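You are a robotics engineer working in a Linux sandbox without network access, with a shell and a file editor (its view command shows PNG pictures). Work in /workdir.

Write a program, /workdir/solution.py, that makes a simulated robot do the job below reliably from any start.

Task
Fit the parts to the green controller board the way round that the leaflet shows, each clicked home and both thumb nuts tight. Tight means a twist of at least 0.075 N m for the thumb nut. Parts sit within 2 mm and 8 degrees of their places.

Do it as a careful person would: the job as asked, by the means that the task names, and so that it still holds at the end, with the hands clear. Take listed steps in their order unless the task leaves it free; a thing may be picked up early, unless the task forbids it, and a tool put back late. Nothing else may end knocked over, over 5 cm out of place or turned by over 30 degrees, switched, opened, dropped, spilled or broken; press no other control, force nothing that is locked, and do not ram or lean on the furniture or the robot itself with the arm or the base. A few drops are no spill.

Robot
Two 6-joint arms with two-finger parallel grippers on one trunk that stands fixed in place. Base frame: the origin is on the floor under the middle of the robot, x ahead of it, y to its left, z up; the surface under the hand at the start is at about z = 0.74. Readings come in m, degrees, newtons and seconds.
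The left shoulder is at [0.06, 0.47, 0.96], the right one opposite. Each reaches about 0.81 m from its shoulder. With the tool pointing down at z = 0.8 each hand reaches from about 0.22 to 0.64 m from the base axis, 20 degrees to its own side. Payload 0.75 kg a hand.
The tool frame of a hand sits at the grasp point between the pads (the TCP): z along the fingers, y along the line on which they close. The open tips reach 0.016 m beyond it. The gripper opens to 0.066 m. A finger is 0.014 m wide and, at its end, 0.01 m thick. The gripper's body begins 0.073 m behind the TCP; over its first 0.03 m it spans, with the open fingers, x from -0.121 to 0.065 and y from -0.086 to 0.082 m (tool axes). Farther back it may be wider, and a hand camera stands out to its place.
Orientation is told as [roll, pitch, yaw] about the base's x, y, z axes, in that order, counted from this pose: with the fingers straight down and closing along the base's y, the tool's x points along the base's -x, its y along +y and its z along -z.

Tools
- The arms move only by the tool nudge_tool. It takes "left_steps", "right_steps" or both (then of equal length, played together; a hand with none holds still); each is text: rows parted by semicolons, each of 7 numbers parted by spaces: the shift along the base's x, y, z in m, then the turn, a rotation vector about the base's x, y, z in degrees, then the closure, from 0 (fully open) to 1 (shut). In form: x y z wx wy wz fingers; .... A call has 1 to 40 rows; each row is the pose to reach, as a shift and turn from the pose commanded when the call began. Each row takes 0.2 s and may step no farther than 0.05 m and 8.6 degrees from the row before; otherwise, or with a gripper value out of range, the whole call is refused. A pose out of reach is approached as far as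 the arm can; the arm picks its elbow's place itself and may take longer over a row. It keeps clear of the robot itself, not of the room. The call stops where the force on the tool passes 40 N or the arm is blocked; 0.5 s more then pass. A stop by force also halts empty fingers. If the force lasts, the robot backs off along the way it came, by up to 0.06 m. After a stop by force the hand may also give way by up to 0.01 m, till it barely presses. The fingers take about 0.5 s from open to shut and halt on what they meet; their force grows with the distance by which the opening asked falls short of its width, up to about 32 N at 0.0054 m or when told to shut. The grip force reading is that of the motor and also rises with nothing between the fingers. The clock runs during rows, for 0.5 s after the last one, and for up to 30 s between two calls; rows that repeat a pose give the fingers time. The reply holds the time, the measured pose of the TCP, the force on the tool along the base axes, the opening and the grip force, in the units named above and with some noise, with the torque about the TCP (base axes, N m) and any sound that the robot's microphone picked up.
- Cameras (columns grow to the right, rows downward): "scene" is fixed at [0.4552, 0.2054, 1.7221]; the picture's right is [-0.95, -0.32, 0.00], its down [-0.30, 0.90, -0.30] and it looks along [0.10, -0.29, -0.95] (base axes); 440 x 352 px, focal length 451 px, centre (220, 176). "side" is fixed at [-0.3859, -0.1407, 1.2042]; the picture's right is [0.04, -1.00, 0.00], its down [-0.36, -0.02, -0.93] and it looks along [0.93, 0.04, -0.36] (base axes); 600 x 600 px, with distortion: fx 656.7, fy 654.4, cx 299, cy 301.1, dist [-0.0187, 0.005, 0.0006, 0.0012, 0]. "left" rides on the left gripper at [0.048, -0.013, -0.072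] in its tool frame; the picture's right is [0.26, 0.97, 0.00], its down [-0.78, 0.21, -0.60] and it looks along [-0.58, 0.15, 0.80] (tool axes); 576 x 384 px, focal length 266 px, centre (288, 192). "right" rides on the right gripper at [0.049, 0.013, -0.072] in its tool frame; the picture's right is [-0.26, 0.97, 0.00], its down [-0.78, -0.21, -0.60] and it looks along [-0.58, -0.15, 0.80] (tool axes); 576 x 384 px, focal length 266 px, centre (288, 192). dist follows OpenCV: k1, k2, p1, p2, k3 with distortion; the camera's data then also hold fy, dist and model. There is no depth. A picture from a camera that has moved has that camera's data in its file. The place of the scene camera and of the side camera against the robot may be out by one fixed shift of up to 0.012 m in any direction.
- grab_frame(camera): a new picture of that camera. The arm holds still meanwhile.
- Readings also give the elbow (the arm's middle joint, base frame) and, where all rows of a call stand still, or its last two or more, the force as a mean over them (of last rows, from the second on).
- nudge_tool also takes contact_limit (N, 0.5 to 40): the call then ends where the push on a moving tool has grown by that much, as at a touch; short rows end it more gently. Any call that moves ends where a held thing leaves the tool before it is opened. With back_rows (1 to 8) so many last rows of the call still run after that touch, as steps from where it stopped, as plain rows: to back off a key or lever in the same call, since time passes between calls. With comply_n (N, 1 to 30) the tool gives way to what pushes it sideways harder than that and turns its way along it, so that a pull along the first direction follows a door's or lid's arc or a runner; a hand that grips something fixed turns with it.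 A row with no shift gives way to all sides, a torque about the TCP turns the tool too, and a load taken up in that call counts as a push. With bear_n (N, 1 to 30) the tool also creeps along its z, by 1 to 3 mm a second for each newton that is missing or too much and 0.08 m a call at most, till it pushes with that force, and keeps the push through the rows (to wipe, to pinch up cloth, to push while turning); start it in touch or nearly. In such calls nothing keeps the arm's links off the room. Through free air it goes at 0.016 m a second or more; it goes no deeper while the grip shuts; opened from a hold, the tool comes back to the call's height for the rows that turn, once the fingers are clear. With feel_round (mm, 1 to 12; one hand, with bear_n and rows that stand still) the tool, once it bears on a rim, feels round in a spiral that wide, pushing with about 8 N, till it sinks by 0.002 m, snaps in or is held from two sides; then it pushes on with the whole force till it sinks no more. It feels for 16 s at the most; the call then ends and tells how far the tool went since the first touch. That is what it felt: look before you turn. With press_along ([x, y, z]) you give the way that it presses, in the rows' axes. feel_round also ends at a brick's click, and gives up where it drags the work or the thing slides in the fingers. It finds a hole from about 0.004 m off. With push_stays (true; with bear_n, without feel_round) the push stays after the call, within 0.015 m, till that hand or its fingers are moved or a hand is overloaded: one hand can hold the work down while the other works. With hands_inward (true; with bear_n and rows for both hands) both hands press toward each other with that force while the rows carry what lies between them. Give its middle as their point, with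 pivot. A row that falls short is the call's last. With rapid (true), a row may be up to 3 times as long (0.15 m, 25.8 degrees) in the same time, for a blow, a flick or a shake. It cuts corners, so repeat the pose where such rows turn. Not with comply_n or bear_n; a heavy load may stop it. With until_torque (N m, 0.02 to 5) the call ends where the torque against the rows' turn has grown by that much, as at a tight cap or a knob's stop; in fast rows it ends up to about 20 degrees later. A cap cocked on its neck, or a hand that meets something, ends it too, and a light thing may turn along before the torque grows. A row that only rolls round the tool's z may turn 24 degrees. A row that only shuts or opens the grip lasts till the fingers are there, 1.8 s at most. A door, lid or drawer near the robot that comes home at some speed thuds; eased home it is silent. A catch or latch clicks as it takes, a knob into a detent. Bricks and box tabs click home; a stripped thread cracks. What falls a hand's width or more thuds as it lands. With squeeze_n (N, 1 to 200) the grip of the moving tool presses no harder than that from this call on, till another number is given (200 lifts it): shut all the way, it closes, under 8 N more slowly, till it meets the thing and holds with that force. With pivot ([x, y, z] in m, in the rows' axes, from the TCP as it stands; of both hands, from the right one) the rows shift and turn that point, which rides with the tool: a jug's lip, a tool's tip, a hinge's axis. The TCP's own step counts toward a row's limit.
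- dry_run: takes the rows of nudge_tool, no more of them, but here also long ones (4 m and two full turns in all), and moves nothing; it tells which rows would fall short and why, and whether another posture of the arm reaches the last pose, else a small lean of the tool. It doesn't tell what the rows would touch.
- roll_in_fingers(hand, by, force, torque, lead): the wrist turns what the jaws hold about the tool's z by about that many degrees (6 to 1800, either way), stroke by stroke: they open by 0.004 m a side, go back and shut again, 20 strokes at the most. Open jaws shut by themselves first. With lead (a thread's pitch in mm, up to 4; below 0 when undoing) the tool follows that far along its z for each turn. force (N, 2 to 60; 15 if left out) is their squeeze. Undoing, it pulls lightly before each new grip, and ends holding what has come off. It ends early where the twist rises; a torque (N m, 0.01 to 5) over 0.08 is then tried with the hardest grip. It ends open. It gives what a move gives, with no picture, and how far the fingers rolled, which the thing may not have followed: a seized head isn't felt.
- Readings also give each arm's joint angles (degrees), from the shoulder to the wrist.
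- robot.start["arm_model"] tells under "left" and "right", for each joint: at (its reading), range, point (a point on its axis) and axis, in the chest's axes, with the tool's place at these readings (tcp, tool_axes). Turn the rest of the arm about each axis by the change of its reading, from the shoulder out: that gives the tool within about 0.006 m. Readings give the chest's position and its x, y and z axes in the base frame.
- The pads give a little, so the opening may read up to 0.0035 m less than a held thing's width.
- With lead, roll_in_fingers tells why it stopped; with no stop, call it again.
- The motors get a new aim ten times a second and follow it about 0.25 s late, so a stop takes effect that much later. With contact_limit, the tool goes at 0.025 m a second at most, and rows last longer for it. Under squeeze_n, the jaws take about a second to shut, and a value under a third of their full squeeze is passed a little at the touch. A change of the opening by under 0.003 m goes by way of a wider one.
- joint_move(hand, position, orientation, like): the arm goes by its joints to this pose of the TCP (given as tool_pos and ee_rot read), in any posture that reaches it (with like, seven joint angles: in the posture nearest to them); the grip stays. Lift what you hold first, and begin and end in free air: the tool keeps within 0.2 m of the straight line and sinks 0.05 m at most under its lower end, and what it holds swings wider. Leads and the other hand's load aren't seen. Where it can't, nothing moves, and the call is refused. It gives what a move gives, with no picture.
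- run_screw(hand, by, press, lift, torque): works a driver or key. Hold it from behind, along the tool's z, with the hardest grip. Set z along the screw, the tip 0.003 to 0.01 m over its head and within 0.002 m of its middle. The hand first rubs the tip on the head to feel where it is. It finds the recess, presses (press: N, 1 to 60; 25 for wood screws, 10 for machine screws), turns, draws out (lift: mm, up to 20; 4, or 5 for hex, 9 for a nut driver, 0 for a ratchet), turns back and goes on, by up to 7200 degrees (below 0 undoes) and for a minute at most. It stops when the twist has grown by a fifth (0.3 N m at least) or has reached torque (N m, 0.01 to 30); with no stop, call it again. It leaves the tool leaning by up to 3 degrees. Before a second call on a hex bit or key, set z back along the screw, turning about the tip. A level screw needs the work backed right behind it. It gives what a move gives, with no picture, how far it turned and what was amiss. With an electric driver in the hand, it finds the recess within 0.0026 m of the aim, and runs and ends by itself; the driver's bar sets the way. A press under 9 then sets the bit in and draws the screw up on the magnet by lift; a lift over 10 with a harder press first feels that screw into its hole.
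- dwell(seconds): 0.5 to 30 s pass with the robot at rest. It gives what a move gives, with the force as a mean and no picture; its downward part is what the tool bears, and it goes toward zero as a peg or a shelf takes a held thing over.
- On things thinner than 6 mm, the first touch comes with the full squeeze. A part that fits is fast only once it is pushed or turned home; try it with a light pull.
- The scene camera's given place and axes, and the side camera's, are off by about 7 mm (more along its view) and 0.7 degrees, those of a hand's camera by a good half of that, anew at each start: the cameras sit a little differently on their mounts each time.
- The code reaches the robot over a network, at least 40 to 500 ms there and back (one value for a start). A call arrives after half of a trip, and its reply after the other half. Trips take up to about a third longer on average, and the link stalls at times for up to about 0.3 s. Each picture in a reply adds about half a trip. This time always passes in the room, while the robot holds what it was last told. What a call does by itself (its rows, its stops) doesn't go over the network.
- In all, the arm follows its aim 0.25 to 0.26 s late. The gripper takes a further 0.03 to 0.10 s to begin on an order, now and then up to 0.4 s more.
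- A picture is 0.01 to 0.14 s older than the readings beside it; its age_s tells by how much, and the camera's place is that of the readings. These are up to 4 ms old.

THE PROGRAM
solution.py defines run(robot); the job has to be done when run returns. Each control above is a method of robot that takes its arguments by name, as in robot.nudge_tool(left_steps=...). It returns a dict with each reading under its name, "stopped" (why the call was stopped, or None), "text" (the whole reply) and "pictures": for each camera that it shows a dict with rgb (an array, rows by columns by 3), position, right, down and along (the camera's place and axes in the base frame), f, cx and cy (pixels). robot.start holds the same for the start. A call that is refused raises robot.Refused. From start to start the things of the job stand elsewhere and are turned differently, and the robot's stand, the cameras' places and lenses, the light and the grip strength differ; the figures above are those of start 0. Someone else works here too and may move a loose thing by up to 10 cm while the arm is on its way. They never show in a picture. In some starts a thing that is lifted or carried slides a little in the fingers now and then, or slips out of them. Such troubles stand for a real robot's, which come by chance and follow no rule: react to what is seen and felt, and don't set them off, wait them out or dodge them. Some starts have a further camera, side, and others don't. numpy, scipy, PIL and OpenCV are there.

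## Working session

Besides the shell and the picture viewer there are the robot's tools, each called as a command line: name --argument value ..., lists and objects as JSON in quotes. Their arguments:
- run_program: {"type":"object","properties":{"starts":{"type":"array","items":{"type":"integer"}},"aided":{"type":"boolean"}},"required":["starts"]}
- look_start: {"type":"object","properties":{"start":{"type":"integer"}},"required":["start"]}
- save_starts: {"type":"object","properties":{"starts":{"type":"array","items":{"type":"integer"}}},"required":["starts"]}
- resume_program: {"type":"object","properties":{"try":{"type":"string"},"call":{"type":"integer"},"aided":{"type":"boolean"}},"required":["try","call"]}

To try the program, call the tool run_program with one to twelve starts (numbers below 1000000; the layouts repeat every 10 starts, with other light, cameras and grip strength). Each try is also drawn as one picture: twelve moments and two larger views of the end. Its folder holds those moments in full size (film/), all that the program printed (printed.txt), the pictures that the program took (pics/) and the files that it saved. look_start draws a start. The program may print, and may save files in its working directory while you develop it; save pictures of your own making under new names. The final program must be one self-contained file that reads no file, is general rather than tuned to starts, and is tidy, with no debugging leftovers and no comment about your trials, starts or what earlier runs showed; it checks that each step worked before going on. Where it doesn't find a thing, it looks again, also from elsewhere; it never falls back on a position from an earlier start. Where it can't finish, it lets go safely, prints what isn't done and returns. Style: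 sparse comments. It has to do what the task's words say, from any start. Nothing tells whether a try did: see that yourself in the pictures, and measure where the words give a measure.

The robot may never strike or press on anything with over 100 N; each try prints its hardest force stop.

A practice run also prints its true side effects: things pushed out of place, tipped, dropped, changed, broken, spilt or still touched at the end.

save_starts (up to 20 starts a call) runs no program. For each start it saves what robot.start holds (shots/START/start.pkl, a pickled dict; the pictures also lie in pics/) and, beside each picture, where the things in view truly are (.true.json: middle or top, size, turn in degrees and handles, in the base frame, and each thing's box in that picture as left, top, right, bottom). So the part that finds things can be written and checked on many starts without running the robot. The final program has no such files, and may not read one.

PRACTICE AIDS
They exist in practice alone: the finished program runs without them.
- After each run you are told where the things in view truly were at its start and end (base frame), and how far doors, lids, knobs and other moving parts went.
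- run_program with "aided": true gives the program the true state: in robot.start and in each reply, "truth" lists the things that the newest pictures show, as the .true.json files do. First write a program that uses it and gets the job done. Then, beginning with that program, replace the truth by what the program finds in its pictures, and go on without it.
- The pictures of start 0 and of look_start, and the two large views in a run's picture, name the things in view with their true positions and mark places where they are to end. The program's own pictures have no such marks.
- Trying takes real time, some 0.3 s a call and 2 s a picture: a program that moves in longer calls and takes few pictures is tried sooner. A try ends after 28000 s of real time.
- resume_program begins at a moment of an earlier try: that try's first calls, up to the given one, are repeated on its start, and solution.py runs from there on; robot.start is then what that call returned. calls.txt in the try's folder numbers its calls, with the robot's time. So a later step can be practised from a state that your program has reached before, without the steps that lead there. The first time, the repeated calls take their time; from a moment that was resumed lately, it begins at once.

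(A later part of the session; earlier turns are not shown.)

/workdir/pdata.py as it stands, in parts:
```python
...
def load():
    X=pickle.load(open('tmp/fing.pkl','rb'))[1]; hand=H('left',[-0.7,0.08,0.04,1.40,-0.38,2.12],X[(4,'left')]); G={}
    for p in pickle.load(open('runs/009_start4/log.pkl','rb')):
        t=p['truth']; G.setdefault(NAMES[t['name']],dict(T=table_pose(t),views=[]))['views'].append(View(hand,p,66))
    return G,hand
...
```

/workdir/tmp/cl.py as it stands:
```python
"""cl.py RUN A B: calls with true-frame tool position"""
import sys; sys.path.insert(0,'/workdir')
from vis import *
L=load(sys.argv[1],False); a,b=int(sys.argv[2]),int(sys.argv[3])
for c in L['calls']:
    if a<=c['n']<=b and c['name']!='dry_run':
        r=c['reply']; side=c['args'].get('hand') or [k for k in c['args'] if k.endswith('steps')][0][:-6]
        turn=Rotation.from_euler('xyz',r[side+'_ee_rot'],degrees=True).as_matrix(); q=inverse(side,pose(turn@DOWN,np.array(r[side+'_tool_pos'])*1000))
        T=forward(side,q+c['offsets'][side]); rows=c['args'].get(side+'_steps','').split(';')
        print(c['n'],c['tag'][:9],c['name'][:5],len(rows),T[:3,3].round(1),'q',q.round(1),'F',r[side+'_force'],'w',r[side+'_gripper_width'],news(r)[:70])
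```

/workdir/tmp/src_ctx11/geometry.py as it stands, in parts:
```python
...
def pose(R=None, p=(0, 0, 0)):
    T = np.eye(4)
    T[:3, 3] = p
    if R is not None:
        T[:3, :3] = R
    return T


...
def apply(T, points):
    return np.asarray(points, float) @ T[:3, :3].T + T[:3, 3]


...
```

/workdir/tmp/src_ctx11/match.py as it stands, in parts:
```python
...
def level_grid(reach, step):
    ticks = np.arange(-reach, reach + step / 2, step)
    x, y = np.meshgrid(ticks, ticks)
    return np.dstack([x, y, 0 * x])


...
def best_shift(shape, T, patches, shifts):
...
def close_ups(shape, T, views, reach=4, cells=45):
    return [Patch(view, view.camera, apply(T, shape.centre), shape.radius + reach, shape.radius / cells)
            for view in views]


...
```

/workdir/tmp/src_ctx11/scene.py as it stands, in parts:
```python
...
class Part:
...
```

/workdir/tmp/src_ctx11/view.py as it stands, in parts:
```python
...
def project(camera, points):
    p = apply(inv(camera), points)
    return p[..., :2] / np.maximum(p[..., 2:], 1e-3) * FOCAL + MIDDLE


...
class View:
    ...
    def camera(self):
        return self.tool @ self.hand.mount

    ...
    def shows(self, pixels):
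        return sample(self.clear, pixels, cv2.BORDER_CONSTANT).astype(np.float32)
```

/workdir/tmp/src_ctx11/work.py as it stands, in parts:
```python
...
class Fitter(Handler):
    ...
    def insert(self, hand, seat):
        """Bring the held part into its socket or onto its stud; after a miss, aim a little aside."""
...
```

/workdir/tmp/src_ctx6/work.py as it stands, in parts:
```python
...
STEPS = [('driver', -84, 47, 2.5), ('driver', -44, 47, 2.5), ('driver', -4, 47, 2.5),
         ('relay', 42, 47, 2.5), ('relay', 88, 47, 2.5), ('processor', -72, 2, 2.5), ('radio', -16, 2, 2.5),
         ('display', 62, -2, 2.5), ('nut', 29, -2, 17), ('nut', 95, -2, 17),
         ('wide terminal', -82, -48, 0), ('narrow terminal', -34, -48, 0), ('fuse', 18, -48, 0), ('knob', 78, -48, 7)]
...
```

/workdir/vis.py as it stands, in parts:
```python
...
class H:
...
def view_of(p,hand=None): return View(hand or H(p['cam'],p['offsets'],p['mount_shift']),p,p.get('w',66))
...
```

```bash
cd /workdir; python tmp/cl.py 034_start116 726 742; python tmp/cl.py 034_start116 1136 1151
```

```text
726 tighten nudge 3 [ 560.8 -175.2  799.2] q [  30.3   59.3   42.7    0.6   78.2 -149.9] F [5.8, 3.3, 4.2] w 0.0247 
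727 tighten nudge 3 [ 560.4 -175.4  798.8] q [  30.3   59.5   42.5    0.6   78.5 -150. ] F [1.8, -0.1, 0.1] w 0.0247 
728 tighten nudge 3 [ 560.8 -175.1  798.8] q [  30.3   59.5   42.5    0.7   78.4 -150. ] F [-19.8, -11.3, 0.1] w 0.0158 
729 tighten nudge 7 [ 561.4 -175.   798.7] q [30.3 59.4 42.6  0.6 78.1 -0.5] F [-13.4, -7.9, -0.5] w 0.0158 
730 tighten nudge 7 [ 561.  -175.5  798.5] q [ 30.2  59.5  42.4   0.6  78.4 149.3] F [-7.3, -4.7, -0.9] w 0.0158 
731 tighten nudge 3 [ 560.8 -175.7  799.7] q [ 30.3  59.5  42.2   0.5  78.8 149.8] F [-9.3, -5.8, -0.1] w 0.0247 
732 tighten nudge 7 [ 560.5 -175.8  796.8] q [30.2 59.5 42.8  0.6 78.1  0.9] F [6.5, 3.6, -0.1] w 0.0247 
733 tighten nudge 7 [ 559.7 -174.3  798. ] q [  30.4   59.6   42.4    0.7   78.6 -149.3] F [0.4, 1.2, 0.2] w 0.0247 
734 tighten nudge 3 [ 560.5 -175.2  797.7] q [  30.3   59.6   42.4    0.6   78.4 -150. ] F [15.8, 9.4, 4.7] w 0.0159 
735 tighten nudge 7 [ 561.8 -174.9  798.1] q [30.3 59.5 42.6  0.5 77.9 -0.6] F [-9.6, -6.0, 0.3] w 0.0159 
736 tighten nudge 7 [ 561.3 -175.8  797.6] q [ 30.2  59.8  42.1   0.7  78.6 149.3] F [17.0, 9.6, 3.1] w 0.0159 
737 tighten nudge 3 [ 560.8 -176.   795.6] q [ 30.2  59.7  42.7   0.6  78.1 149.7] F [14.5, 8.1, 0.1] w 0.0249 
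738 tighten nudge 7 [ 541.3 -165.5  796.1] q [31.7 59.5 43.   1.9 81.   2.9] F [-19.2, -2.1, 12.4] w 0.0231 
739 tighten nudge 7 [ 538.7 -164.6  796.3] q [31.8 59.5 43.1  2.1 81.4 -1.8] F [8.0, 6.5, 3.8] w 0.0259 stops so far: 1, the hardest at 47 N | stopped in row 2 (right hand): 
740 tighten joint 1 [ 539.2 -165.7  796.5] q [31.8 59.5 43.   1.9 81.6 -1.6] F [3.0, 1.6, 8.8] w 0.0227 stops so far: 1, the hardest at 47 N
741 free nudge 5 [ 537.3 -165.6  841.8] q [31.9 56.5 40.1  1.8 87.8 -1.8] F [-2.8, -1.7, -7.3] w 0.0255 stops so far: 1, the hardest at 47 N
742 left nut nudge 11 [ 566.7 -194.5  843.3] q [28.2 54.9 42.8  1.  82.4 57.8] F [27.3, 13.4, -1.3] w 0.0255 stops so far: 1, the hardest at 47 N
1136 over narr nudge 3 [ 568.4 -100.8  811.6] q [ 34.6  54.1  52.6   5.   55.  168.2] F [5.5, 2.6, 4.0] w 0.0139 stops so far: 1, the hardest at 47 N
1137 over narr nudge 3 [ 567.5 -100.4  803. ] q [ 34.6  54.8  52.9   5.4  54.1 168. ] F [4.8, 3.8, 4.4] w 0.0139 stops so far: 1, the hardest at 47 N
1138 over narr nudge 3 [ 567.7 -100.4  796.8] q [ 34.6  55.4  53.    5.4  53.5 167.9] F [3.8, 2.5, 4.9] w 0.0139 stops so far: 1, the hardest at 47 N
1139 push narr nudge 3 [ 567.3 -100.7  792.8] q [ 34.6  55.6  53.3   5.5  52.9 167.8] F [3.7, 2.5, 4.3] w 0.0139 stops so far: 1, the hardest at 47 N
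1140 push narr nudge 3 [ 567.6 -101.2  787.8] q [ 34.5  56.2  53.3   5.5  52.5 167.7] F [-1.3, -0.7, 6.3] w 0.0139 stops so far: 1, the hardest at 47 N
1141 push narr nudge 3 [ 567.9 -101.6  786.8] q [ 34.5  56.2  53.3   5.3  52.4 167.8] F [-7.3, -4.4, 7.9] w 0.0139 stops so far: 1, the hardest at 47 N
1142 push narr nudge 3 [ 567.8 -101.7  786.7] q [ 34.5  56.2  53.4   5.3  52.3 167.8] F [-0.2, 0.9, 12.0] w 0.0139 stops so far: 1, the hardest at 47 N
1143 push narr nudge 3 [ 567.9 -101.7  786.7] q [ 34.5  56.2  53.4   5.3  52.4 167.6] F [3.8, 2.8, 16.4] w 0.0139 stops so far: 1, the hardest at 47 N
1144 push narr nudge 3 [ 567.6 -101.9  786.6] q [ 34.5  56.3  53.2   5.3  52.6 167.7] F [-4.3, -3.5, 17.2] w 0.0139 stops so far: 1, the hardest at 47 N
1145 push narr nudge 3 [ 567.7 -102.   786.4] q [ 34.5  56.3  53.4   5.3  52.4 167.6] F [10.3, 7.9, 23.0] w 0.0139 stops so far: 1, the hardest at 47 N
1146 push narr nudge 3 [ 567.4 -101.9  786.8] q [ 34.5  56.2  53.3   5.3  52.6 167.7] F [8.9, 5.7, 1.7] w 0.0139 stops so far: 1, the hardest at 47 N
1147 push narr nudge 3 [ 567.1 -101.6  787. ] q [ 34.5  56.2  53.4   5.5  52.5 167.6] F [-0.7, -0.7, 0.2] w 0.0221 stops so far: 1, the hardest at 47 N
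1148 push narr nudge 4 [ 566.6 -102.6  813.7] q [ 34.5  54.1  52.    5.1  56.7 168.1] F [-3.4, -1.5, -6.7] w 0.0221 stops so far: 1, the hardest at 47 N
1149 free nudge 3 [ 565.3 -102.4  840.4] q [ 34.5  52.2  50.3   5.3  60.6 168.4] F [-1.8, -0.8, -6.6] w 0.0221 stops so far: 1, the hardest at 47 N
1150 left narr nudge 6 [551.1 -91.8 842.2] q [ 37.3  53.   48.    0.7  64.6 151.3] F [-20.0, -15.4, -1.2] w 0.0221 stops so far: 1, the hardest at 47 N
1151 left narr nudge 5 [551.4 -91.7 822.1] q [ 37.4  54.1  49.9   0.6  61.3 151.3] F [5.3, 2.3, 4.1] w 0.0221 stops so far: 1, the hardest at 47 N
```

```bash
cd /workdir; cat vis.py; cat src/shapes.py; ls runs | tail -40 | tr '\n' ' '; df -h /workdir | tail -1
```

```text
"""offline helpers"""
from rig import *
from hand import *
from mont import mont
class H:
    def __init__(s,side,off,d): s.side=side; s.offsets=np.array(off,float); s.mount_shift=np.array(d,float); s.sightings=[]
    mount=Hand.mount
def table_pose(t):
    sh=SHAPES[NAMES[t['name']]]; R=rz(t['yaw']); p=np.array(t['centre'])*1000-R@sh.centre; p[2]=740; return pose(R,p)
def view_of(p,hand=None): return View(hand or H(p['cam'],p['offsets'],p['mount_shift']),p,p.get('w',66))
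def overlay(shape,T,view,camera=None,size=200,label='',both=False,extra=3):
    camera=view.camera if camera is None else camera
    P=Patch(view,camera,apply(T,shape.centre),shape.radius+extra,0.1); n=len(P.ticks)
    im=cv2.resize(P.rgb,(size,size),interpolation=cv2.INTER_CUBIC).clip(0); im=(255*(im/max(1.3,np.percentile(im,99))).clip(0,1)**0.7).astype(np.uint8)
    t=((np.arange(size)+.5)/size*n-.5-P.half).astype(np.float32)*P.cell/P.distance
    d=shape.draw(inv(P.frame)@T,t,t); e=(np.abs(d-np.roll(d,1,0)).sum(2)+np.abs(d-np.roll(d,1,1)).sum(2))>0.035
    o=im.copy(); o[e]=(o[e]*0.45+np.array([140,140,0])).astype(np.uint8)
    out=np.hstack([im,o]) if both else o
    out=np.ascontiguousarray(out[::-1,::-1,::-1]); cv2.putText(out,label,(3,12),0,0.4,(0,0,255),1); return out
from geometry import *

# Colours are relative to the table's.
BLACK, METAL, WHITE = (0.15, 0.15, 0.15), (0.8, 0.8, 0.8), (1.05, 1.05, 1.05)
PURPLE, ORANGE, BLUE = (0.35, 0.15, 0.5), (1.0, 0.42, 0.15), (0.08, 0.27, 0.75)
RED, GREEN, YELLOW = (0.8, 0.12, 0.1), (0.25, 0.65, 0.33), (0.95, 0.75, 0.15)
BRASS, TARNISH = (0.85, 0.6, 0.17), (0.32, 0.22, 0.07)
SCREEN, DARK, SMOKY = (0.07, 0.12, 0.19), (0.22, 0.22, 0.22), (0.55, 0.52, 0.38)


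def block(x0, x1, y0, y1, z0, z1, colour=BLACK):
    return np.array([(x, y, z) for x in (x0, x1) for y in (y0, y1) for z in (z0, z1)], float), colour


def slab(x, y, length, width, z0, z1, colour=BLACK):
    return block(x - length / 2, x + length / 2, y - width / 2, y + width / 2, z0, z1, colour)


def drum(x, y, radius, z0, z1, colour=BLACK, top=None):
    angles = np.linspace(0, 2 * np.pi, 24 if radius > 5 else 12, endpoint=False)
    return np.array([(x + r * np.cos(a), y + r * np.sin(a), z)
                     for r, z in ((radius, z0), (top or radius, z1)) for a in angles]), colour


class Shape:
    """A union of coloured convex solids that looks the same after a turn by period (0: by any turn)."""

    def __init__(self, *solids, period=360):
        self.period = period
        self.solids = [(corners, np.unique(ConvexHull(corners).equations.round(6) + 0.0, axis=0), np.array(colour))
                       for corners, colour in solids]
        self.corners = np.vstack([corners for corners, _ in solids])
        self.low, self.high = self.corners.min(0), self.corners.max(0)
        self.centre, self.radius = (self.low + self.high) / 2, norm(self.high - self.low) / 2

    @property
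    def alike(self):
        return range(0, 360, self.period or 20)

    def draw(self, T, u, v):
        """What the rays (u, v, 1) from the origin see of the shape at T, before white."""
        picture = np.ones((len(v), len(u), 3), np.float32)
        nearest = np.zeros(picture.shape[:2], np.float32)
        for corners, planes, colour in self.solids:
            p = apply(T, corners)
            rows, cols = (slice(*np.searchsorted(ticks, [flat.min(), flat.max()]))
                          for ticks, flat in ((v, p[:, 1] / p[:, 2]), (u, p[:, 0] / p[:, 2])))
            seen = planes @ inv(T)
            a, b, c = (-seen[:, :3] / (seen[:, 3:] + 1e-9)).astype(np.float32).T[..., None, None]
            closeness = a * u[cols] + (b * v[rows, None] + c)
            front = seen[:, 3] > 0
            entry = closeness[front].min(0)
            hit = entry > np.maximum(closeness[~front].max(0), nearest[rows, cols])
            shade = 0.8 + planes[front, :3] @ (0.06, 0.03, 0.2)
            picture[rows, cols][hit] = shade[closeness[front].argmin(0)[hit], None] * colour
            nearest[rows, cols][hit] = entry[hit]
        return picture

    def distance(self, points):
        return np.min([(planes[:, :3] @ points.T + planes[:, 3:]).max(0) for _, planes, _ in self.solids], 0)


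def finger(sign, width, length=45.0):
    corners = [(x, sign * (width / 2 + y), 15.6 - up) for up in (0, length)
               for x in (8.2 + 0.2 * up, -1.5 - 0.36 * up) for y in (0.1 * up, 2.25 + 0.44 * up)]
    return np.array(corners), BLACK


def module(length, width, rows, colour, *on_top):
    """A circuit card that stands on rows of pins."""
    under = [slab(0, y, span, 2.5, 6, 8.5) for y, span in rows]
    pins = [slab(0, y, span - 2, 0.6, 0, 6, BRASS) for y, span in rows]
    return Shape(slab(0, 0, length, width, 8.5, 10.1, colour), *on_top, *under, *pins)


def terminal(poles):
    xs = 5 * (np.arange(poles) - (poles - 1) / 2)
    return Shape(slab(0, -2, 5 * poles, 15, 8, 23, GREEN), slab(0, 0, 5 * poles - 1, 8, 0, 8, GREEN),
                 *[drum(x, -4, 1.9, 22, 23.1, METAL) for x in xs],
                 *[slab(x, -9.4, 3, 0.3, 12, 16) for x in xs])


SHAPES = {
    'driver': module(20.6, 15.6, [(6.35, 20), (-6.35, 20)], PURPLE, drum(-7, 0, 1.7, 10.1, 12.2, METAL),
                     *[slab(3.5, y, 12, 0.9, 10.1, 22, METAL) for y in (-4, -1.3, 1.3, 4)]),
    'relay': Shape(slab(0, 0, 28, 13, 5.6, 30.5, ORANGE), slab(10, 0, 3, 13.1, 6.6, 30.55, WHITE),
                   slab(-9, 0, 1, 8, 0, 6, METAL), slab(9, 0, 1, 5, 0, 6, METAL)),
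    'processor': module(44, 19, [(7.6, 38), (-7.6, 38)], BLUE, slab(-19.3, 0, 9, 7.6, 10.1, 14.1, METAL),
                        slab(3, 0, 7, 7, 10.1, 11.1), slab(14, 0, 4, 4, 10.1, 12, METAL)),
    'radio': module(22, 17, [(6.35, 15), (-6.35, 15)], RED, slab(-4, 0, 11, 9, 10.1, 13, METAL),
                    drum(7, 0, 2.1, 10.1, 23)),
    'display': module(80, 34, [(13, 30), (-13, 10)], BLACK, slab(0, 0, 42, 22, 10.1, 16, WHITE),
                      slab(0, 1.7, 37.6, 15, 15, 16.05, SCREEN), *[drum(x, 0, 3.5, 9, 10.15, DARK) for x in (-33, 33)]),
    'nut': Shape(drum(0, 0, 8.5, 4.1, 13.2, BRASS), drum(0, 0, 5.5, 0, 4.1, TARNISH), drum(0, 0, 2.9, 12, 13.25, TARNISH),
                 period=0),
    'wide terminal': terminal(4),
    'narrow terminal': terminal(2),
    'fuse': Shape(slab(0, 0, 14, 12, 0, 22, YELLOW), slab(0, 0, 10, 8, 21, 22.05, SMOKY), period=180),
    'knob': Shape(drum(0, 0, 11, 0, 16, (0.8, 0.8, 0.8)), drum(0, 0, 10.4, 15, 17, (1.7, 1.7, 1.7)),
                  drum(0, 0, 3, -0.05, 5), period=0),
}
031_start64 031_start65 031_start66 031_start68 031_start77 031_start79 032_start80 032_start81 032_start82 032_start83 032_start84 032_start85 032_start86 032_start87 032_start88 032_start89 033_start103 033_start113 033_start90 033_start91 033_start92 033_start93 033_start94 033_start95 033_start96 033_start97 033_start98 033_start99 034_start100 034_start101 034_start102 034_start104 034_start105 034_start106 034_start107 034_start108 034_start109 034_start116 034_start117 034_start126 /dev/vda        252G  6.5G   75G   8% /
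```

```bash
cd /workdir; cat > tmp/e1.py <<'EOF'
"""share of in_place matches on empty seats and on filled ones"""
import sys,glob,os; sys.path.insert(0,'/workdir')
from vis import *
import work
from work import *
res={}
for d in sorted(glob.glob('/workdir/runs/03[234]_*'))[::2]:
    run=os.path.basename(d)
    if not os.path.exists(d+'/log.pkl'): continue
    L=load(run,False); board=L['extra']['board']; main=L['extra']['main']
    steps=[(int(l.split()[0]),int(l.split()[2])) for l in open(d+'/notes.txt') if ' STEP ' in l][:14]
    last=[p for p in L['log'] if p['cam']==main][-1]
    hand=H(main,last['offsets'],last['mount_shift'])
    for p in L['log']:
        if p['cam']!=main or not(p['tag'].startswith('left') or (p['tag']=='' and p['n']>25)): continue
        cur=max([s for n,s in steps if n<=p['n']],default=-1)
        p['rgb']=cv2.imread(f'{d}/own/%d.png'%p['n']); v=view_of(p,hand)
        for i,st in enumerate(STEPS):
            part=Part(st.name,board@pose(None,st[1:]))
            dist=norm(v.camera[:3,3]-part.centre)
            if dist>190 or v.shows(project(v.camera,apply(part.T,part.shape.corners))).mean()<0.95: continue
            m=best_shift(part.shape,part.T,close_ups(part.shape,part.T,[v],8),level_grid(6,0.2))
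            ok=norm(m.T-part.T)<(4.5 if part.name=='nut' else 2.4)
            res.setdefault((st.name,i<=cur),[]).append((m.share*ok,m.score/part.shape.radius**2*ok))
        p['rgb']=None
for k in sorted(res):
    a=np.array(res[k]); print(k,len(a),'share',np.percentile(a[:,0],[0,10,50,90,100]),'score',np.percentile(a[:,1],[0,10,50,90,100]))
EOF
time python tmp/e1.py
```

```text
('display', False) 20 share [0. 0. 0. 0. 0.] score [0. 0. 0. 0. 0.]
('display', True) 9 share [0.63 0.65 0.67 0.69 0.71] score [0.27 0.27 0.32 0.36 0.41]
('driver', False) 53 share [0. 0. 0. 0. 0.] score [ 0.  0.  0. -0.  0.]
('driver', True) 36 share [0.43 0.53 0.59 0.73 0.83] score [0.22 0.37 0.44 0.56 0.66]
('fuse', False) 29 share [0.   0.   0.   0.48 0.5 ] score [ 0.   -0.    0.    0.11  0.19]
('fuse', True) 1 share [0.84 0.84 0.84 0.84 0.84] score [1.2 1.2 1.2 1.2 1.2]
('knob', False) 31 share [0.   0.   0.   0.26 0.33] score [-0.03  0.    0.    0.    0.03]
('knob', True) 5 share [0.66 0.67 0.71 0.76 0.77] score [0.14 0.15 0.16 0.2  0.22]
('narrow terminal', False) 30 share [0.   0.   0.   0.38 0.43] score [0.   0.   0.   0.54 1.05]
('narrow terminal', True) 2 share [0.53 0.54 0.6  0.67 0.68] score [0.93 0.95 1.01 1.08 1.09]
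('nut', False) 89 share [0.   0.   0.   0.   0.26] score [-0.16 -0.    0.    0.    0.  ]
('nut', True) 31 share [0.58 0.62 0.71 0.82 0.83] score [1.1  1.21 1.35 1.42 1.46]
('processor', False) 23 share [0. 0. 0. 0. 0.] score [ 0.  0.  0. -0.  0.]
('processor', True) 5 share [0.65 0.68 0.74 0.8  0.8 ] score [1.   1.03 1.09 1.19 1.19]
('radio', False) 57 share [0. 0. 0. 0. 0.] score [ 0. -0.  0.  0.  0.]
('radio', True) 20 share [0.57 0.63 0.69 0.75 0.8 ] score [0.55 0.84 0.91 0.98 0.99]
('relay', False) 58 share [0.   0.   0.   0.   0.15] score [-0.69 -0.   -0.    0.    0.  ]
('relay', True) 15 share [0.75 0.78 0.81 0.86 0.86] score [1.16 1.24 1.5  1.59 1.61]
('wide terminal', False) 31 share [0.   0.   0.   0.   0.38] score [0.   0.   0.   0.   0.12]
('wide terminal', True) 1 share [0.55 0.55 0.55 0.55 0.55] score [1.26 1.26 1.26 1.26 1.26]
real	0m15.184s
user	0m14.483s
sys	0m0.509s
```

```bash
cd /workdir; grep -c "was found" runs/03[1234]_*/notes.txt | grep -v ":0"; grep -h "SETBACK" runs/03[234]_*/notes.txt | cut -d' ' -f3- | cut -c1-90 | sed 's/[0-9]\+/N/g' | sort | uniq -c | sort -rn; cat src/board.py src/geometry.py
```

```text
runs/033_start97/notes.txt:1
runs/034_start116/notes.txt:3
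     42 the nut is not where it was
     36 the narrow terminal is not where it was
     35 the driver is not where it was
     10 the nut is out of place in the fingers
      8 the grip on the driver failed
      8 the display is not where it was
      7 the wide terminal is not where it was
      7 the relay is not where it was
      7 the knob is not where it was
      6 the display is out of reach
      4 the nut is out of reach
      4 the arm stopped short: stopped in row N (right hand): the held thing left the tool; the co
      3 the fuse is not where it was
      3 the fingers did not get round the driver
      3 no narrow terminal was found
      2 the processor is not where it was
      2 the arm stopped short: stopped in row N (left hand): the held thing left the tool; the com
      1 the relay did not go in
      1 the radio did not go in
      1 the narrow terminal is out of reach
      1 the narrow terminal is out of place in the fingers
      1 the grip on the knob failed
      1 the fingers did not get round the wide terminal
      1 the fingers did not get round the radio
      1 the fingers did not get round the knob
      1 the fingers did not get round the fuse
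      1 the fingers did not get round the display
      1 the driver is out of reach
      1 the arm stopped short: stopped in row N (right hand): the force on the tool passed its lim
      1 no driver was found
from match import *

# The board's frame: origin in the middle of its top, x to the right and y to the back, as on the leaflet.
TABLE, BOARD_TOP = 740.0, 762.0
OUTLINES = [(-84, 47, 24.6, 20.6), (-44, 47, 24.6, 20.6), (-4, 47, 24.6, 20.6), (42, 47, 35.65, 21.7),
            (88, 47, 35.65, 21.7), (-72, 2, 49.8, 23.65), (-16, 2, 27.6, 21.6), (62, -2, 83.6, 37.6)]
VIAS = np.array([pair.split(',') for pair in """
    -98.1,33.9 -97.8,-14.1 -97.7,-50.5 -96.8,20.9 -95.0,-37.9 -94.0,20.4 -88.1,-27.9 -85.9,-25.0
    -83.6,-13.9 -83.0,35.9 -74.0,17.0 -69.1,-45.7 -68.8,27.9 -68.8,37.5 -64.9,26.6 -64.7,-15.8
    -61.2,-41.8 -60.2,-47.5 -56.6,-41.1 -55.7,-36.6 -55.5,-50.8 -54.6,20.7 -54.3,-34.1 -54.1,-16.9
    -52.3,-48.0 -51.7,-56.1 -51.5,-14.5 -50.8,25.1 -50.5,24.0 -46.6,-15.4 -45.1,27.3 -44.5,19.6
    -43.2,-21.2 -36.8,25.5 -35.3,-23.4 -34.5,-14.4 -33.1,-3.4 -32.6,-28.0 -31.4,-7.8 -29.8,-35.7
    -26.5,-40.8 -26.1,24.1 -24.9,-49.7 -24.1,-36.4 -23.5,53.8 -20.8,-24.4 -20.2,-29.6 -20.2,14.7
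    -20.0,-33.8 -17.9,-44.2 -17.0,-55.0 -14.3,30.7 -13.9,-53.3 -12.7,-19.7 -12.1,26.1 -11.7,-37.9
    -9.7,-43.7 -9.1,16.3 -8.7,-32.9 -6.0,22.1 -2.6,14.3 -2.2,-23.8 -1.6,-25.9 1.0,-49.2 2.6,27.1
    4.1,-2.5 4.2,6.1 5.2,-13.5 7.3,-37.1 8.4,-22.7 8.4,34.2 9.8,-15.5 11.0,47.6 12.1,66.2 14.6,37.8
    14.8,-27.9 15.2,3.6 15.5,-15.8 16.8,-0.3 17.2,-17.3 18.0,13.4 18.3,-37.6 18.3,-19.6 18.9,-33.3
    19.7,-28.7 21.4,-35.2 22.9,18.2 24.6,-32.7 35.6,-37.6 36.5,-44.4 41.5,-48.5 45.9,26.3 53.5,-39.4
    55.7,-41.0 60.0,-29.2 60.1,29.6 61.1,63.2 61.4,48.2 62.8,33.7 64.3,-27.6 66.8,-21.7 66.9,65.9
    67.9,43.5 70.1,28.8 70.1,25.4 71.7,27.9 75.2,-32.2 81.5,-33.8 84.4,-34.2 86.1,-32.6 97.2,28.1
    99.7,-48.2
    """.split()], float)
CELL = 0.5
BOARD_GRID = np.dstack([*np.meshgrid(np.arange(-120, 120, CELL), np.arange(-80, 80, CELL)), np.zeros((320, 480))])


def board_print():
    x, y = BOARD_GRID[..., 0], BOARD_GRID[..., 1]
    marks = np.zeros(x.shape)
    for a, b, length, width in OUTLINES:
        off = np.maximum(np.abs(x - a) - length / 2, np.abs(y - b) - width / 2)
        marks += np.exp(-0.5 * (off / 0.45) ** 2)
    for a, b in VIAS:
        marks += np.exp(-0.5 * ((x - a) ** 2 + (y - b) ** 2) / 0.6 ** 2)
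    return marks.clip(0, 1).astype(np.float32)


BOARD_PRINT = board_print()


def laid_flat(view, camera, points, cell):
    """The picture's colours at a grid of points, with the table about white, and where they are in sight."""
    pixels = project(camera, points)
    spacing = np.maximum(*(norm(np.gradient(pixels, axis=axis), axis=2) for axis in (0, 1)))
    usable = view.shows(pixels) * (spacing < 8 * cell)
    image = view.image() / view.white
    soft = 0.4 * np.median(spacing[usable > 0]) if usable.any() else 1
    return sample(blur(image, max(soft, 0.3)), pixels) / (np.percentile(image, 75) + 1), usable


def greenness(rgb):
    return (rgb[..., 1] - 0.7 * rgb[..., 0] - 0.3 * rgb[..., 2]) / (rgb.mean(2) + 0.1)


def spot_board(view):
    """How well a green rectangle of the board's size shows, and its pose up to half a turn."""
    camera = view.camera
    ahead = camera[:2, 2] / max(-camera[2, 2], 0.7) * 0.5 * (camera[2, 3] - BOARD_TOP)
    points = level_grid(480, 4) + np.r_[camera[:2, 3] + ahead, BOARD_TOP]
    rgb, usable = laid_flat(view, camera, points, 4)
    green = np.float32(np.clip(greenness(rgb) / 0.1 - 2, -1, 1) * usable)
    best = (-1, None)
    for yaw in range(0, 180, 3):
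        x, y, _ = np.abs(level_grid(160, 4) @ rz(yaw)).transpose(2, 0, 1)
        off = np.maximum(x - 110, y - 68)
        wanted = np.where(off < 0, 1, -1.5 * (off < 22))
        _, score, _, (j, i) = cv2.minMaxLoc(cv2.filter2D(green, -1, wanted / np.abs(wanted).sum(),
                                                         borderType=cv2.BORDER_CONSTANT))
        if score > best[0]:
            best = (score, pose(rz(yaw), points[i, j]))
    return best


def bright_marks(view, camera):
    """The picture laid onto the board's plane, reduced to its small bright marks."""
    pixels = project(camera, BOARD_GRID)
    flat = sample(view.image(), pixels, cv2.BORDER_CONSTANT)
    ground = cv2.morphologyEx(flat, cv2.MORPH_OPEN, np.ones((9, 9)))
    marks = (flat - ground)[..., 0] / (blur(ground[..., 1], 4) + 20)
    clear = cv2.erode(view.shows(pixels), np.ones((5, 5)))
    return marks / np.sqrt(1 + marks ** 2) * clear


def match_patches(view, camera, half, reach, soft):
    """Board points, the pixels where they show, and how firmly in each direction."""
    seen, wanted = blur(bright_marks(view, camera), soft), blur(BOARD_PRINT, soft)
    seen = np.pad(seen, reach)
    points, found, firmness = [], [], []
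    for row in np.linspace(half + 20, 300 - half, 280 // half - 1).astype(int):
        for col in np.linspace(half + 20, 460 - half, 440 // half - 1).astype(int):
            patch = wanted[row - half:row + half, col - half:col + half]
            around = seen[row - half:row + half + 2 * reach, col - half:col + half + 2 * reach]
            if patch.sum() < 15 or around.max() < 0.05:
                continue
            score = cv2.matchTemplate(around, patch, cv2.TM_CCOEFF_NORMED)
            _, best, _, (j, i) = cv2.minMaxLoc(score[1:-1, 1:-1])
            s = score[i:i + 3, j:j + 3]
            if best < 0.45 or best < s.max() - 0.01:
                continue
            slope = np.array([s[1, 2] - s[1, 0], s[2, 1] - s[0, 1]]) / 2
            mixed = (s[0, 2] + s[2, 0] - s[0, 0] - s[2, 2]) / 4
            curve, axes = np.linalg.eigh([[2 * best - s[1, 0] - s[1, 2], mixed],
                                          [mixed, 2 * best - s[0, 1] - s[2, 1]]])
            curve = curve.clip(0)
            shift = np.array([j, i]) + 1 - reach + (axes @ (slope @ axes / (curve + 0.002))).clip(-1, 1)
            weight = patch / patch.sum()
            middle = np.tensordot(weight, BOARD_GRID[row - half:row + half, col - half:col + half], 2)
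            points.append(middle[:2])
            found.append(middle + np.r_[shift * CELL, 0])
            firmness.append((axes * np.sqrt(curve * 8) * best ** 2 * soft ** 0.5).T)
    if len(points) < 5:
        return None
    return np.array(points), project(camera, found), np.array(firmness)


def mark_errors(camera, marks):
    points, pixels, firmness = marks
    return np.einsum('nij,nj->ni', firmness, on_level(camera, pixels, 0)[:, :2] - points)


def fit_camera(camera, marks, doubt, noise):
    spread = np.array([1, 1, 1, 0.3, 0.3, 0.3]) * doubt
    x = np.zeros(6)
    for scale in (4 * noise, noise, noise):
        weights = 1 / np.hypot(1, norm(mark_errors(camera @ twist(x), marks), axis=1, keepdims=True) / scale)
        x = least_squares(lambda x: np.r_[(mark_errors(camera @ twist(x), marks) * weights / noise).ravel(),
                                          x / spread], x, method='lm', x_scale=1.0).x
    return camera @ twist(x)


def register(view, board, doubt):
    """The camera's pose in the board's frame and the marks that fix it, or None."""
    camera = inv(board) @ view.camera
    stages = [(50, 24, 2.5), (36, 10, 1.5), (24, 5, 0.8), (24, 3, 0.6)]
    for half, reach, soft in stages[0 if doubt > 5 else 1 if doubt > 1.5 else 2:]:
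        marks = match_patches(view, camera, half, reach, soft)
        if marks is None:
            return None
        camera = fit_camera(camera, marks, doubt, 0.25 * soft)
    good = norm(mark_errors(camera, marks), axis=1) < 0.25
    if good.sum() < max(8, 0.6 * len(good)):
        return None
    return camera, tuple(part[good] for part in marks)


def finger_lines(mount, width):
    """Pixels along the outlines of the open fingers, with their outward normals."""
    pixels, normals = [], []
    for sign in (1, -1):
        near, far = np.array([8.18, sign * width / 2, 15.56]), np.array([-1.52, sign * width / 2, 15.56])
        back, rising = near + (0, sign * 2.24, 0), np.array([0.2, sign * 0.44, -1])
        inner = np.array([-0.36, sign * 0.1, -1])
        for a, b, outward, count in ((back + 2 * rising, back + 26 * rising, sign, 14),
                                     (0.75 * near + 0.25 * far, 0.25 * near + 0.75 * far, -sign, 4),
                                     (far + 3 * inner, far + 50 * inner, -sign, 24)):
            pixels.append(project(mount, np.linspace(a, b, count)))
            normals.append(np.tile(outward * across(pixels[-1][-1] - pixels[-1][0]), (count, 1)))
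    return np.vstack(pixels), np.vstack(normals)


def remount(side, x):
    return pose(rotation(x[3:]) @ MOUNT[side][:3, :3], MOUNT[side][:3, 3] + x[:3])


def find_fingers(hand, views):
    """Find where the camera sits on its mount from the outlines of the open fingers."""
    greys = [view.image().mean(2) for view in views]
    width = np.mean([view.width for view in views])
    brightest = np.log(blur(np.max(greys, 0), 1.5) + 15)

    def contrast(shift, gap):
        pixels, normals = finger_lines(shifted(MOUNT[hand.side], shift), width)
        return (sample(brightest, pixels + gap * normals) - sample(brightest, pixels - gap * normals)).mean()

    shift = np.zeros(3)
    for step, count in ((2.5, 4), (1.0, 2)):
        trials = shift + step * (np.indices([2 * count + 1] * 3).reshape(3, -1).T - count)
        shift = max(trials, key=lambda trial: contrast(trial, 2 * step))
    hand.mount_shift = np.r_[shift, 0, 0, 0]
    for reach in (7, 5):
        pixels, normals = finger_lines(hand.mount, width)
        t = np.arange(-reach, reach + 0.1, 0.5)
        profile = np.array([sample(grey, pixels[:, None] + normals[:, None] * t[:, None]) for grey in greys])
        dark, light = profile[..., :3].mean(-1), profile[..., -3:].mean(-1)
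        share = ((profile - dark[..., None]) / (light - dark + 1e-6)[..., None]).clip(0, 1)
        offsets = np.ma.array(-0.5 * (share - 0.5).sum(-1),
                              mask=(light < 2 * dark + 20) | (profile[..., -6:].std(-1) > 0.1 * light))
        offsets = np.ma.median(offsets, 0)
        hand.outline = (width, pixels + normals * offsets.filled(0)[:, None], ~np.ma.getmaskarray(offsets))
        calibrate(hand)
    return hand.outline[2].sum() > 40 and np.median(np.abs(finger_errors(hand, hand.mount))) < 0.5


def finger_errors(hand, mount):
    width, found, good = hand.outline
    pixels, normals = finger_lines(mount, width)
    return ((found - pixels) * normals).sum(1)[good]


def calibrate(hand, board=None, move_board=False):
    """Fit the joints' zero errors and the camera's mount to all that the hand has seen."""
    def placed(x):
        return shifted(board, x[12:15]) @ pose(rz(x[15]))

    def errors(x):
        mount = remount(hand.side, x[6:12])
        parts = [finger_errors(hand, mount) / 0.6, x[:6] / (0.1 if move_board else 1, 0.5, 0.5, 3, 3, 3),
                 x[6:12] / (4, 4, 4, 0.25, 0.25, 0.25)]
        for joints, marks in hand.sightings:
            camera = inv(placed(x)) @ forward(hand.side, joints + x[:6]) @ mount
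            parts.append(mark_errors(camera, marks).ravel() * 20 / np.sqrt(len(marks[0]) + 10))
        if move_board:
            return np.concatenate(parts + [x[12:] / 100, [(placed(x)[2, 3] - BOARD_TOP) / 0.2]])
        return np.concatenate(parts + [x[12:] * 1000])

    x = least_squares(errors, np.r_[hand.offsets, hand.mount_shift, np.zeros(4)], loss='soft_l1', max_nfev=40,
                      x_scale='jac').x
    hand.offsets, hand.mount_shift = x[:6], x[6:12]
    return placed(x) if move_board else board
import re
from collections import namedtuple
from copy import copy
from functools import lru_cache
from itertools import product
from operator import attrgetter

import cv2
import numpy as np
from scipy import fft, ndimage
from scipy.optimize import least_squares
from scipy.spatial import ConvexHull
from scipy.spatial.transform import Rotation

# Lengths are in millimetres and angles in degrees; poses are 4x4 matrices.

inv = np.linalg.inv
norm = np.linalg.norm
DOWN = np.diag([-1.0, 1.0, -1.0])
SHOULDER = {'left': np.array([60.0, 470.0, 960.0]), 'right': np.array([60.0, -470.0, 960.0])}
UPPER_ARM, FOREARM, WRIST_TO_TCP, KINK = 305.85, 300.0, 199.7, 11.227


def rz(a):
    c, s = np.cos(np.radians(a)), np.sin(np.radians(a))
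    return np.array([[c, -s, 0], [s, c, 0], [0, 0, 1]])


def ry(a):
    c, s = np.cos(np.radians(a)), np.sin(np.radians(a))
    return np.array([[c, 0, s], [0, 1, 0], [-s, 0, c]])


def rotation(vector):
    return cv2.Rodrigues(np.radians(np.asarray(vector, float)))[0]


def rotvec(R):
    return Rotation.from_matrix(R[:3, :3]).as_rotvec(degrees=True)


def pose(R=None, p=(0, 0, 0)):
    T = np.eye(4)
    T[:3, 3] = p
    if R is not None:
        T[:3, :3] = R
    return T


def twist(x):
    return pose(rotation(x[3:6]), x[:3])


def untwist(T):
    return np.r_[T[:3, 3], rotvec(T)]


def shifted(T, d):
    return pose(None, d) @ T


def lifted(T, dz):
    return shifted(T, (0, 0, dz))


def apply(T, points):
    return np.asarray(points, float) @ T[:3, :3].T + T[:3, 3]


def wrap(a):
    return (a + 180) % 360 - 180


def heading(v):
    return np.degrees(np.arctan2(v[1], v[0]))


def tilt(T):
    return np.degrees(np.arccos(np.clip(T[2, 2], -1, 1)))


def box_skin(low, high, step):
    axes = [np.linspace(a, b, int((b - a) / step) + 2) for a, b in zip(low, high)]
    points = np.stack(np.meshgrid(*axes), -1).reshape(-1, 3)
    return points[((points == low) | (points == high)).any(1)]


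def tool_pose(p, yaw, lean=0.0):
    """Fingers down, then leant so that they point ahead along yaw with the camera underneath."""
    return pose(rz(yaw) @ ry(-lean) @ DOWN, p)


def forward(side, q):
    base = rz(q[0])
    fore = base @ ry(q[1] + q[2])
    R = fore @ rz(q[3]) @ ry(q[4]) @ rz(q[5])
    upper = (base @ ry(q[1] + KINK))[:, 2]
    return pose(R, SHOULDER[side] + UPPER_ARM * upper + FOREARM * fore[:, 2] + WRIST_TO_TCP * R[:, 2])


def inverse(side, T):
    """Waist, shoulder, elbow, forearm roll, wrist pitch and wrist roll for each pose; stretched out if too far."""
    x, y, z = (T[..., :3, 3] - WRIST_TO_TCP * T[..., :3, 2] - SHOULDER[side]).reshape(-1, 3).T
    c = np.clip((x * x + y * y + z * z - UPPER_ARM ** 2 - FOREARM ** 2) / (2 * UPPER_ARM * FOREARM), -1, 1)
    waist, bend = np.arctan2(y, x), np.arccos(c)
    upper = np.arctan2(np.hypot(x, y), z) - np.arctan2(FOREARM * np.sin(bend), UPPER_ARM + FOREARM * c)
    fore = Rotation.from_euler('ZY', np.array([waist, upper + bend]).T).as_matrix()
    M = (fore.transpose(0, 2, 1) @ T.reshape(-1, 4, 4)[:, :3, :3]).transpose(1, 2, 0)
    roll, pitch, spin = heading(M[:, 2]), tilt(M), heading((-M[2, 0], M[2, 1]))
    wrist = np.where(np.abs(roll) > 90, [wrap(roll + 180), -pitch, wrap(spin + 180)], [roll, pitch, spin])
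    q = np.vstack([np.degrees([waist, upper, bend]), wrist]).T + (0, -KINK, KINK, 0, 0, 0)
    return q.reshape(*T.shape[:-2], 6)


def jacobian(side, q):
    T = forward(side, q)
    columns = []
    for step in np.eye(6) * 0.01:
        U = forward(side, q + step)
        columns.append(np.r_[U[:3, 3] - T[:3, 3], rotvec(U @ inv(T))] / 0.01)
    return np.array(columns).T
```

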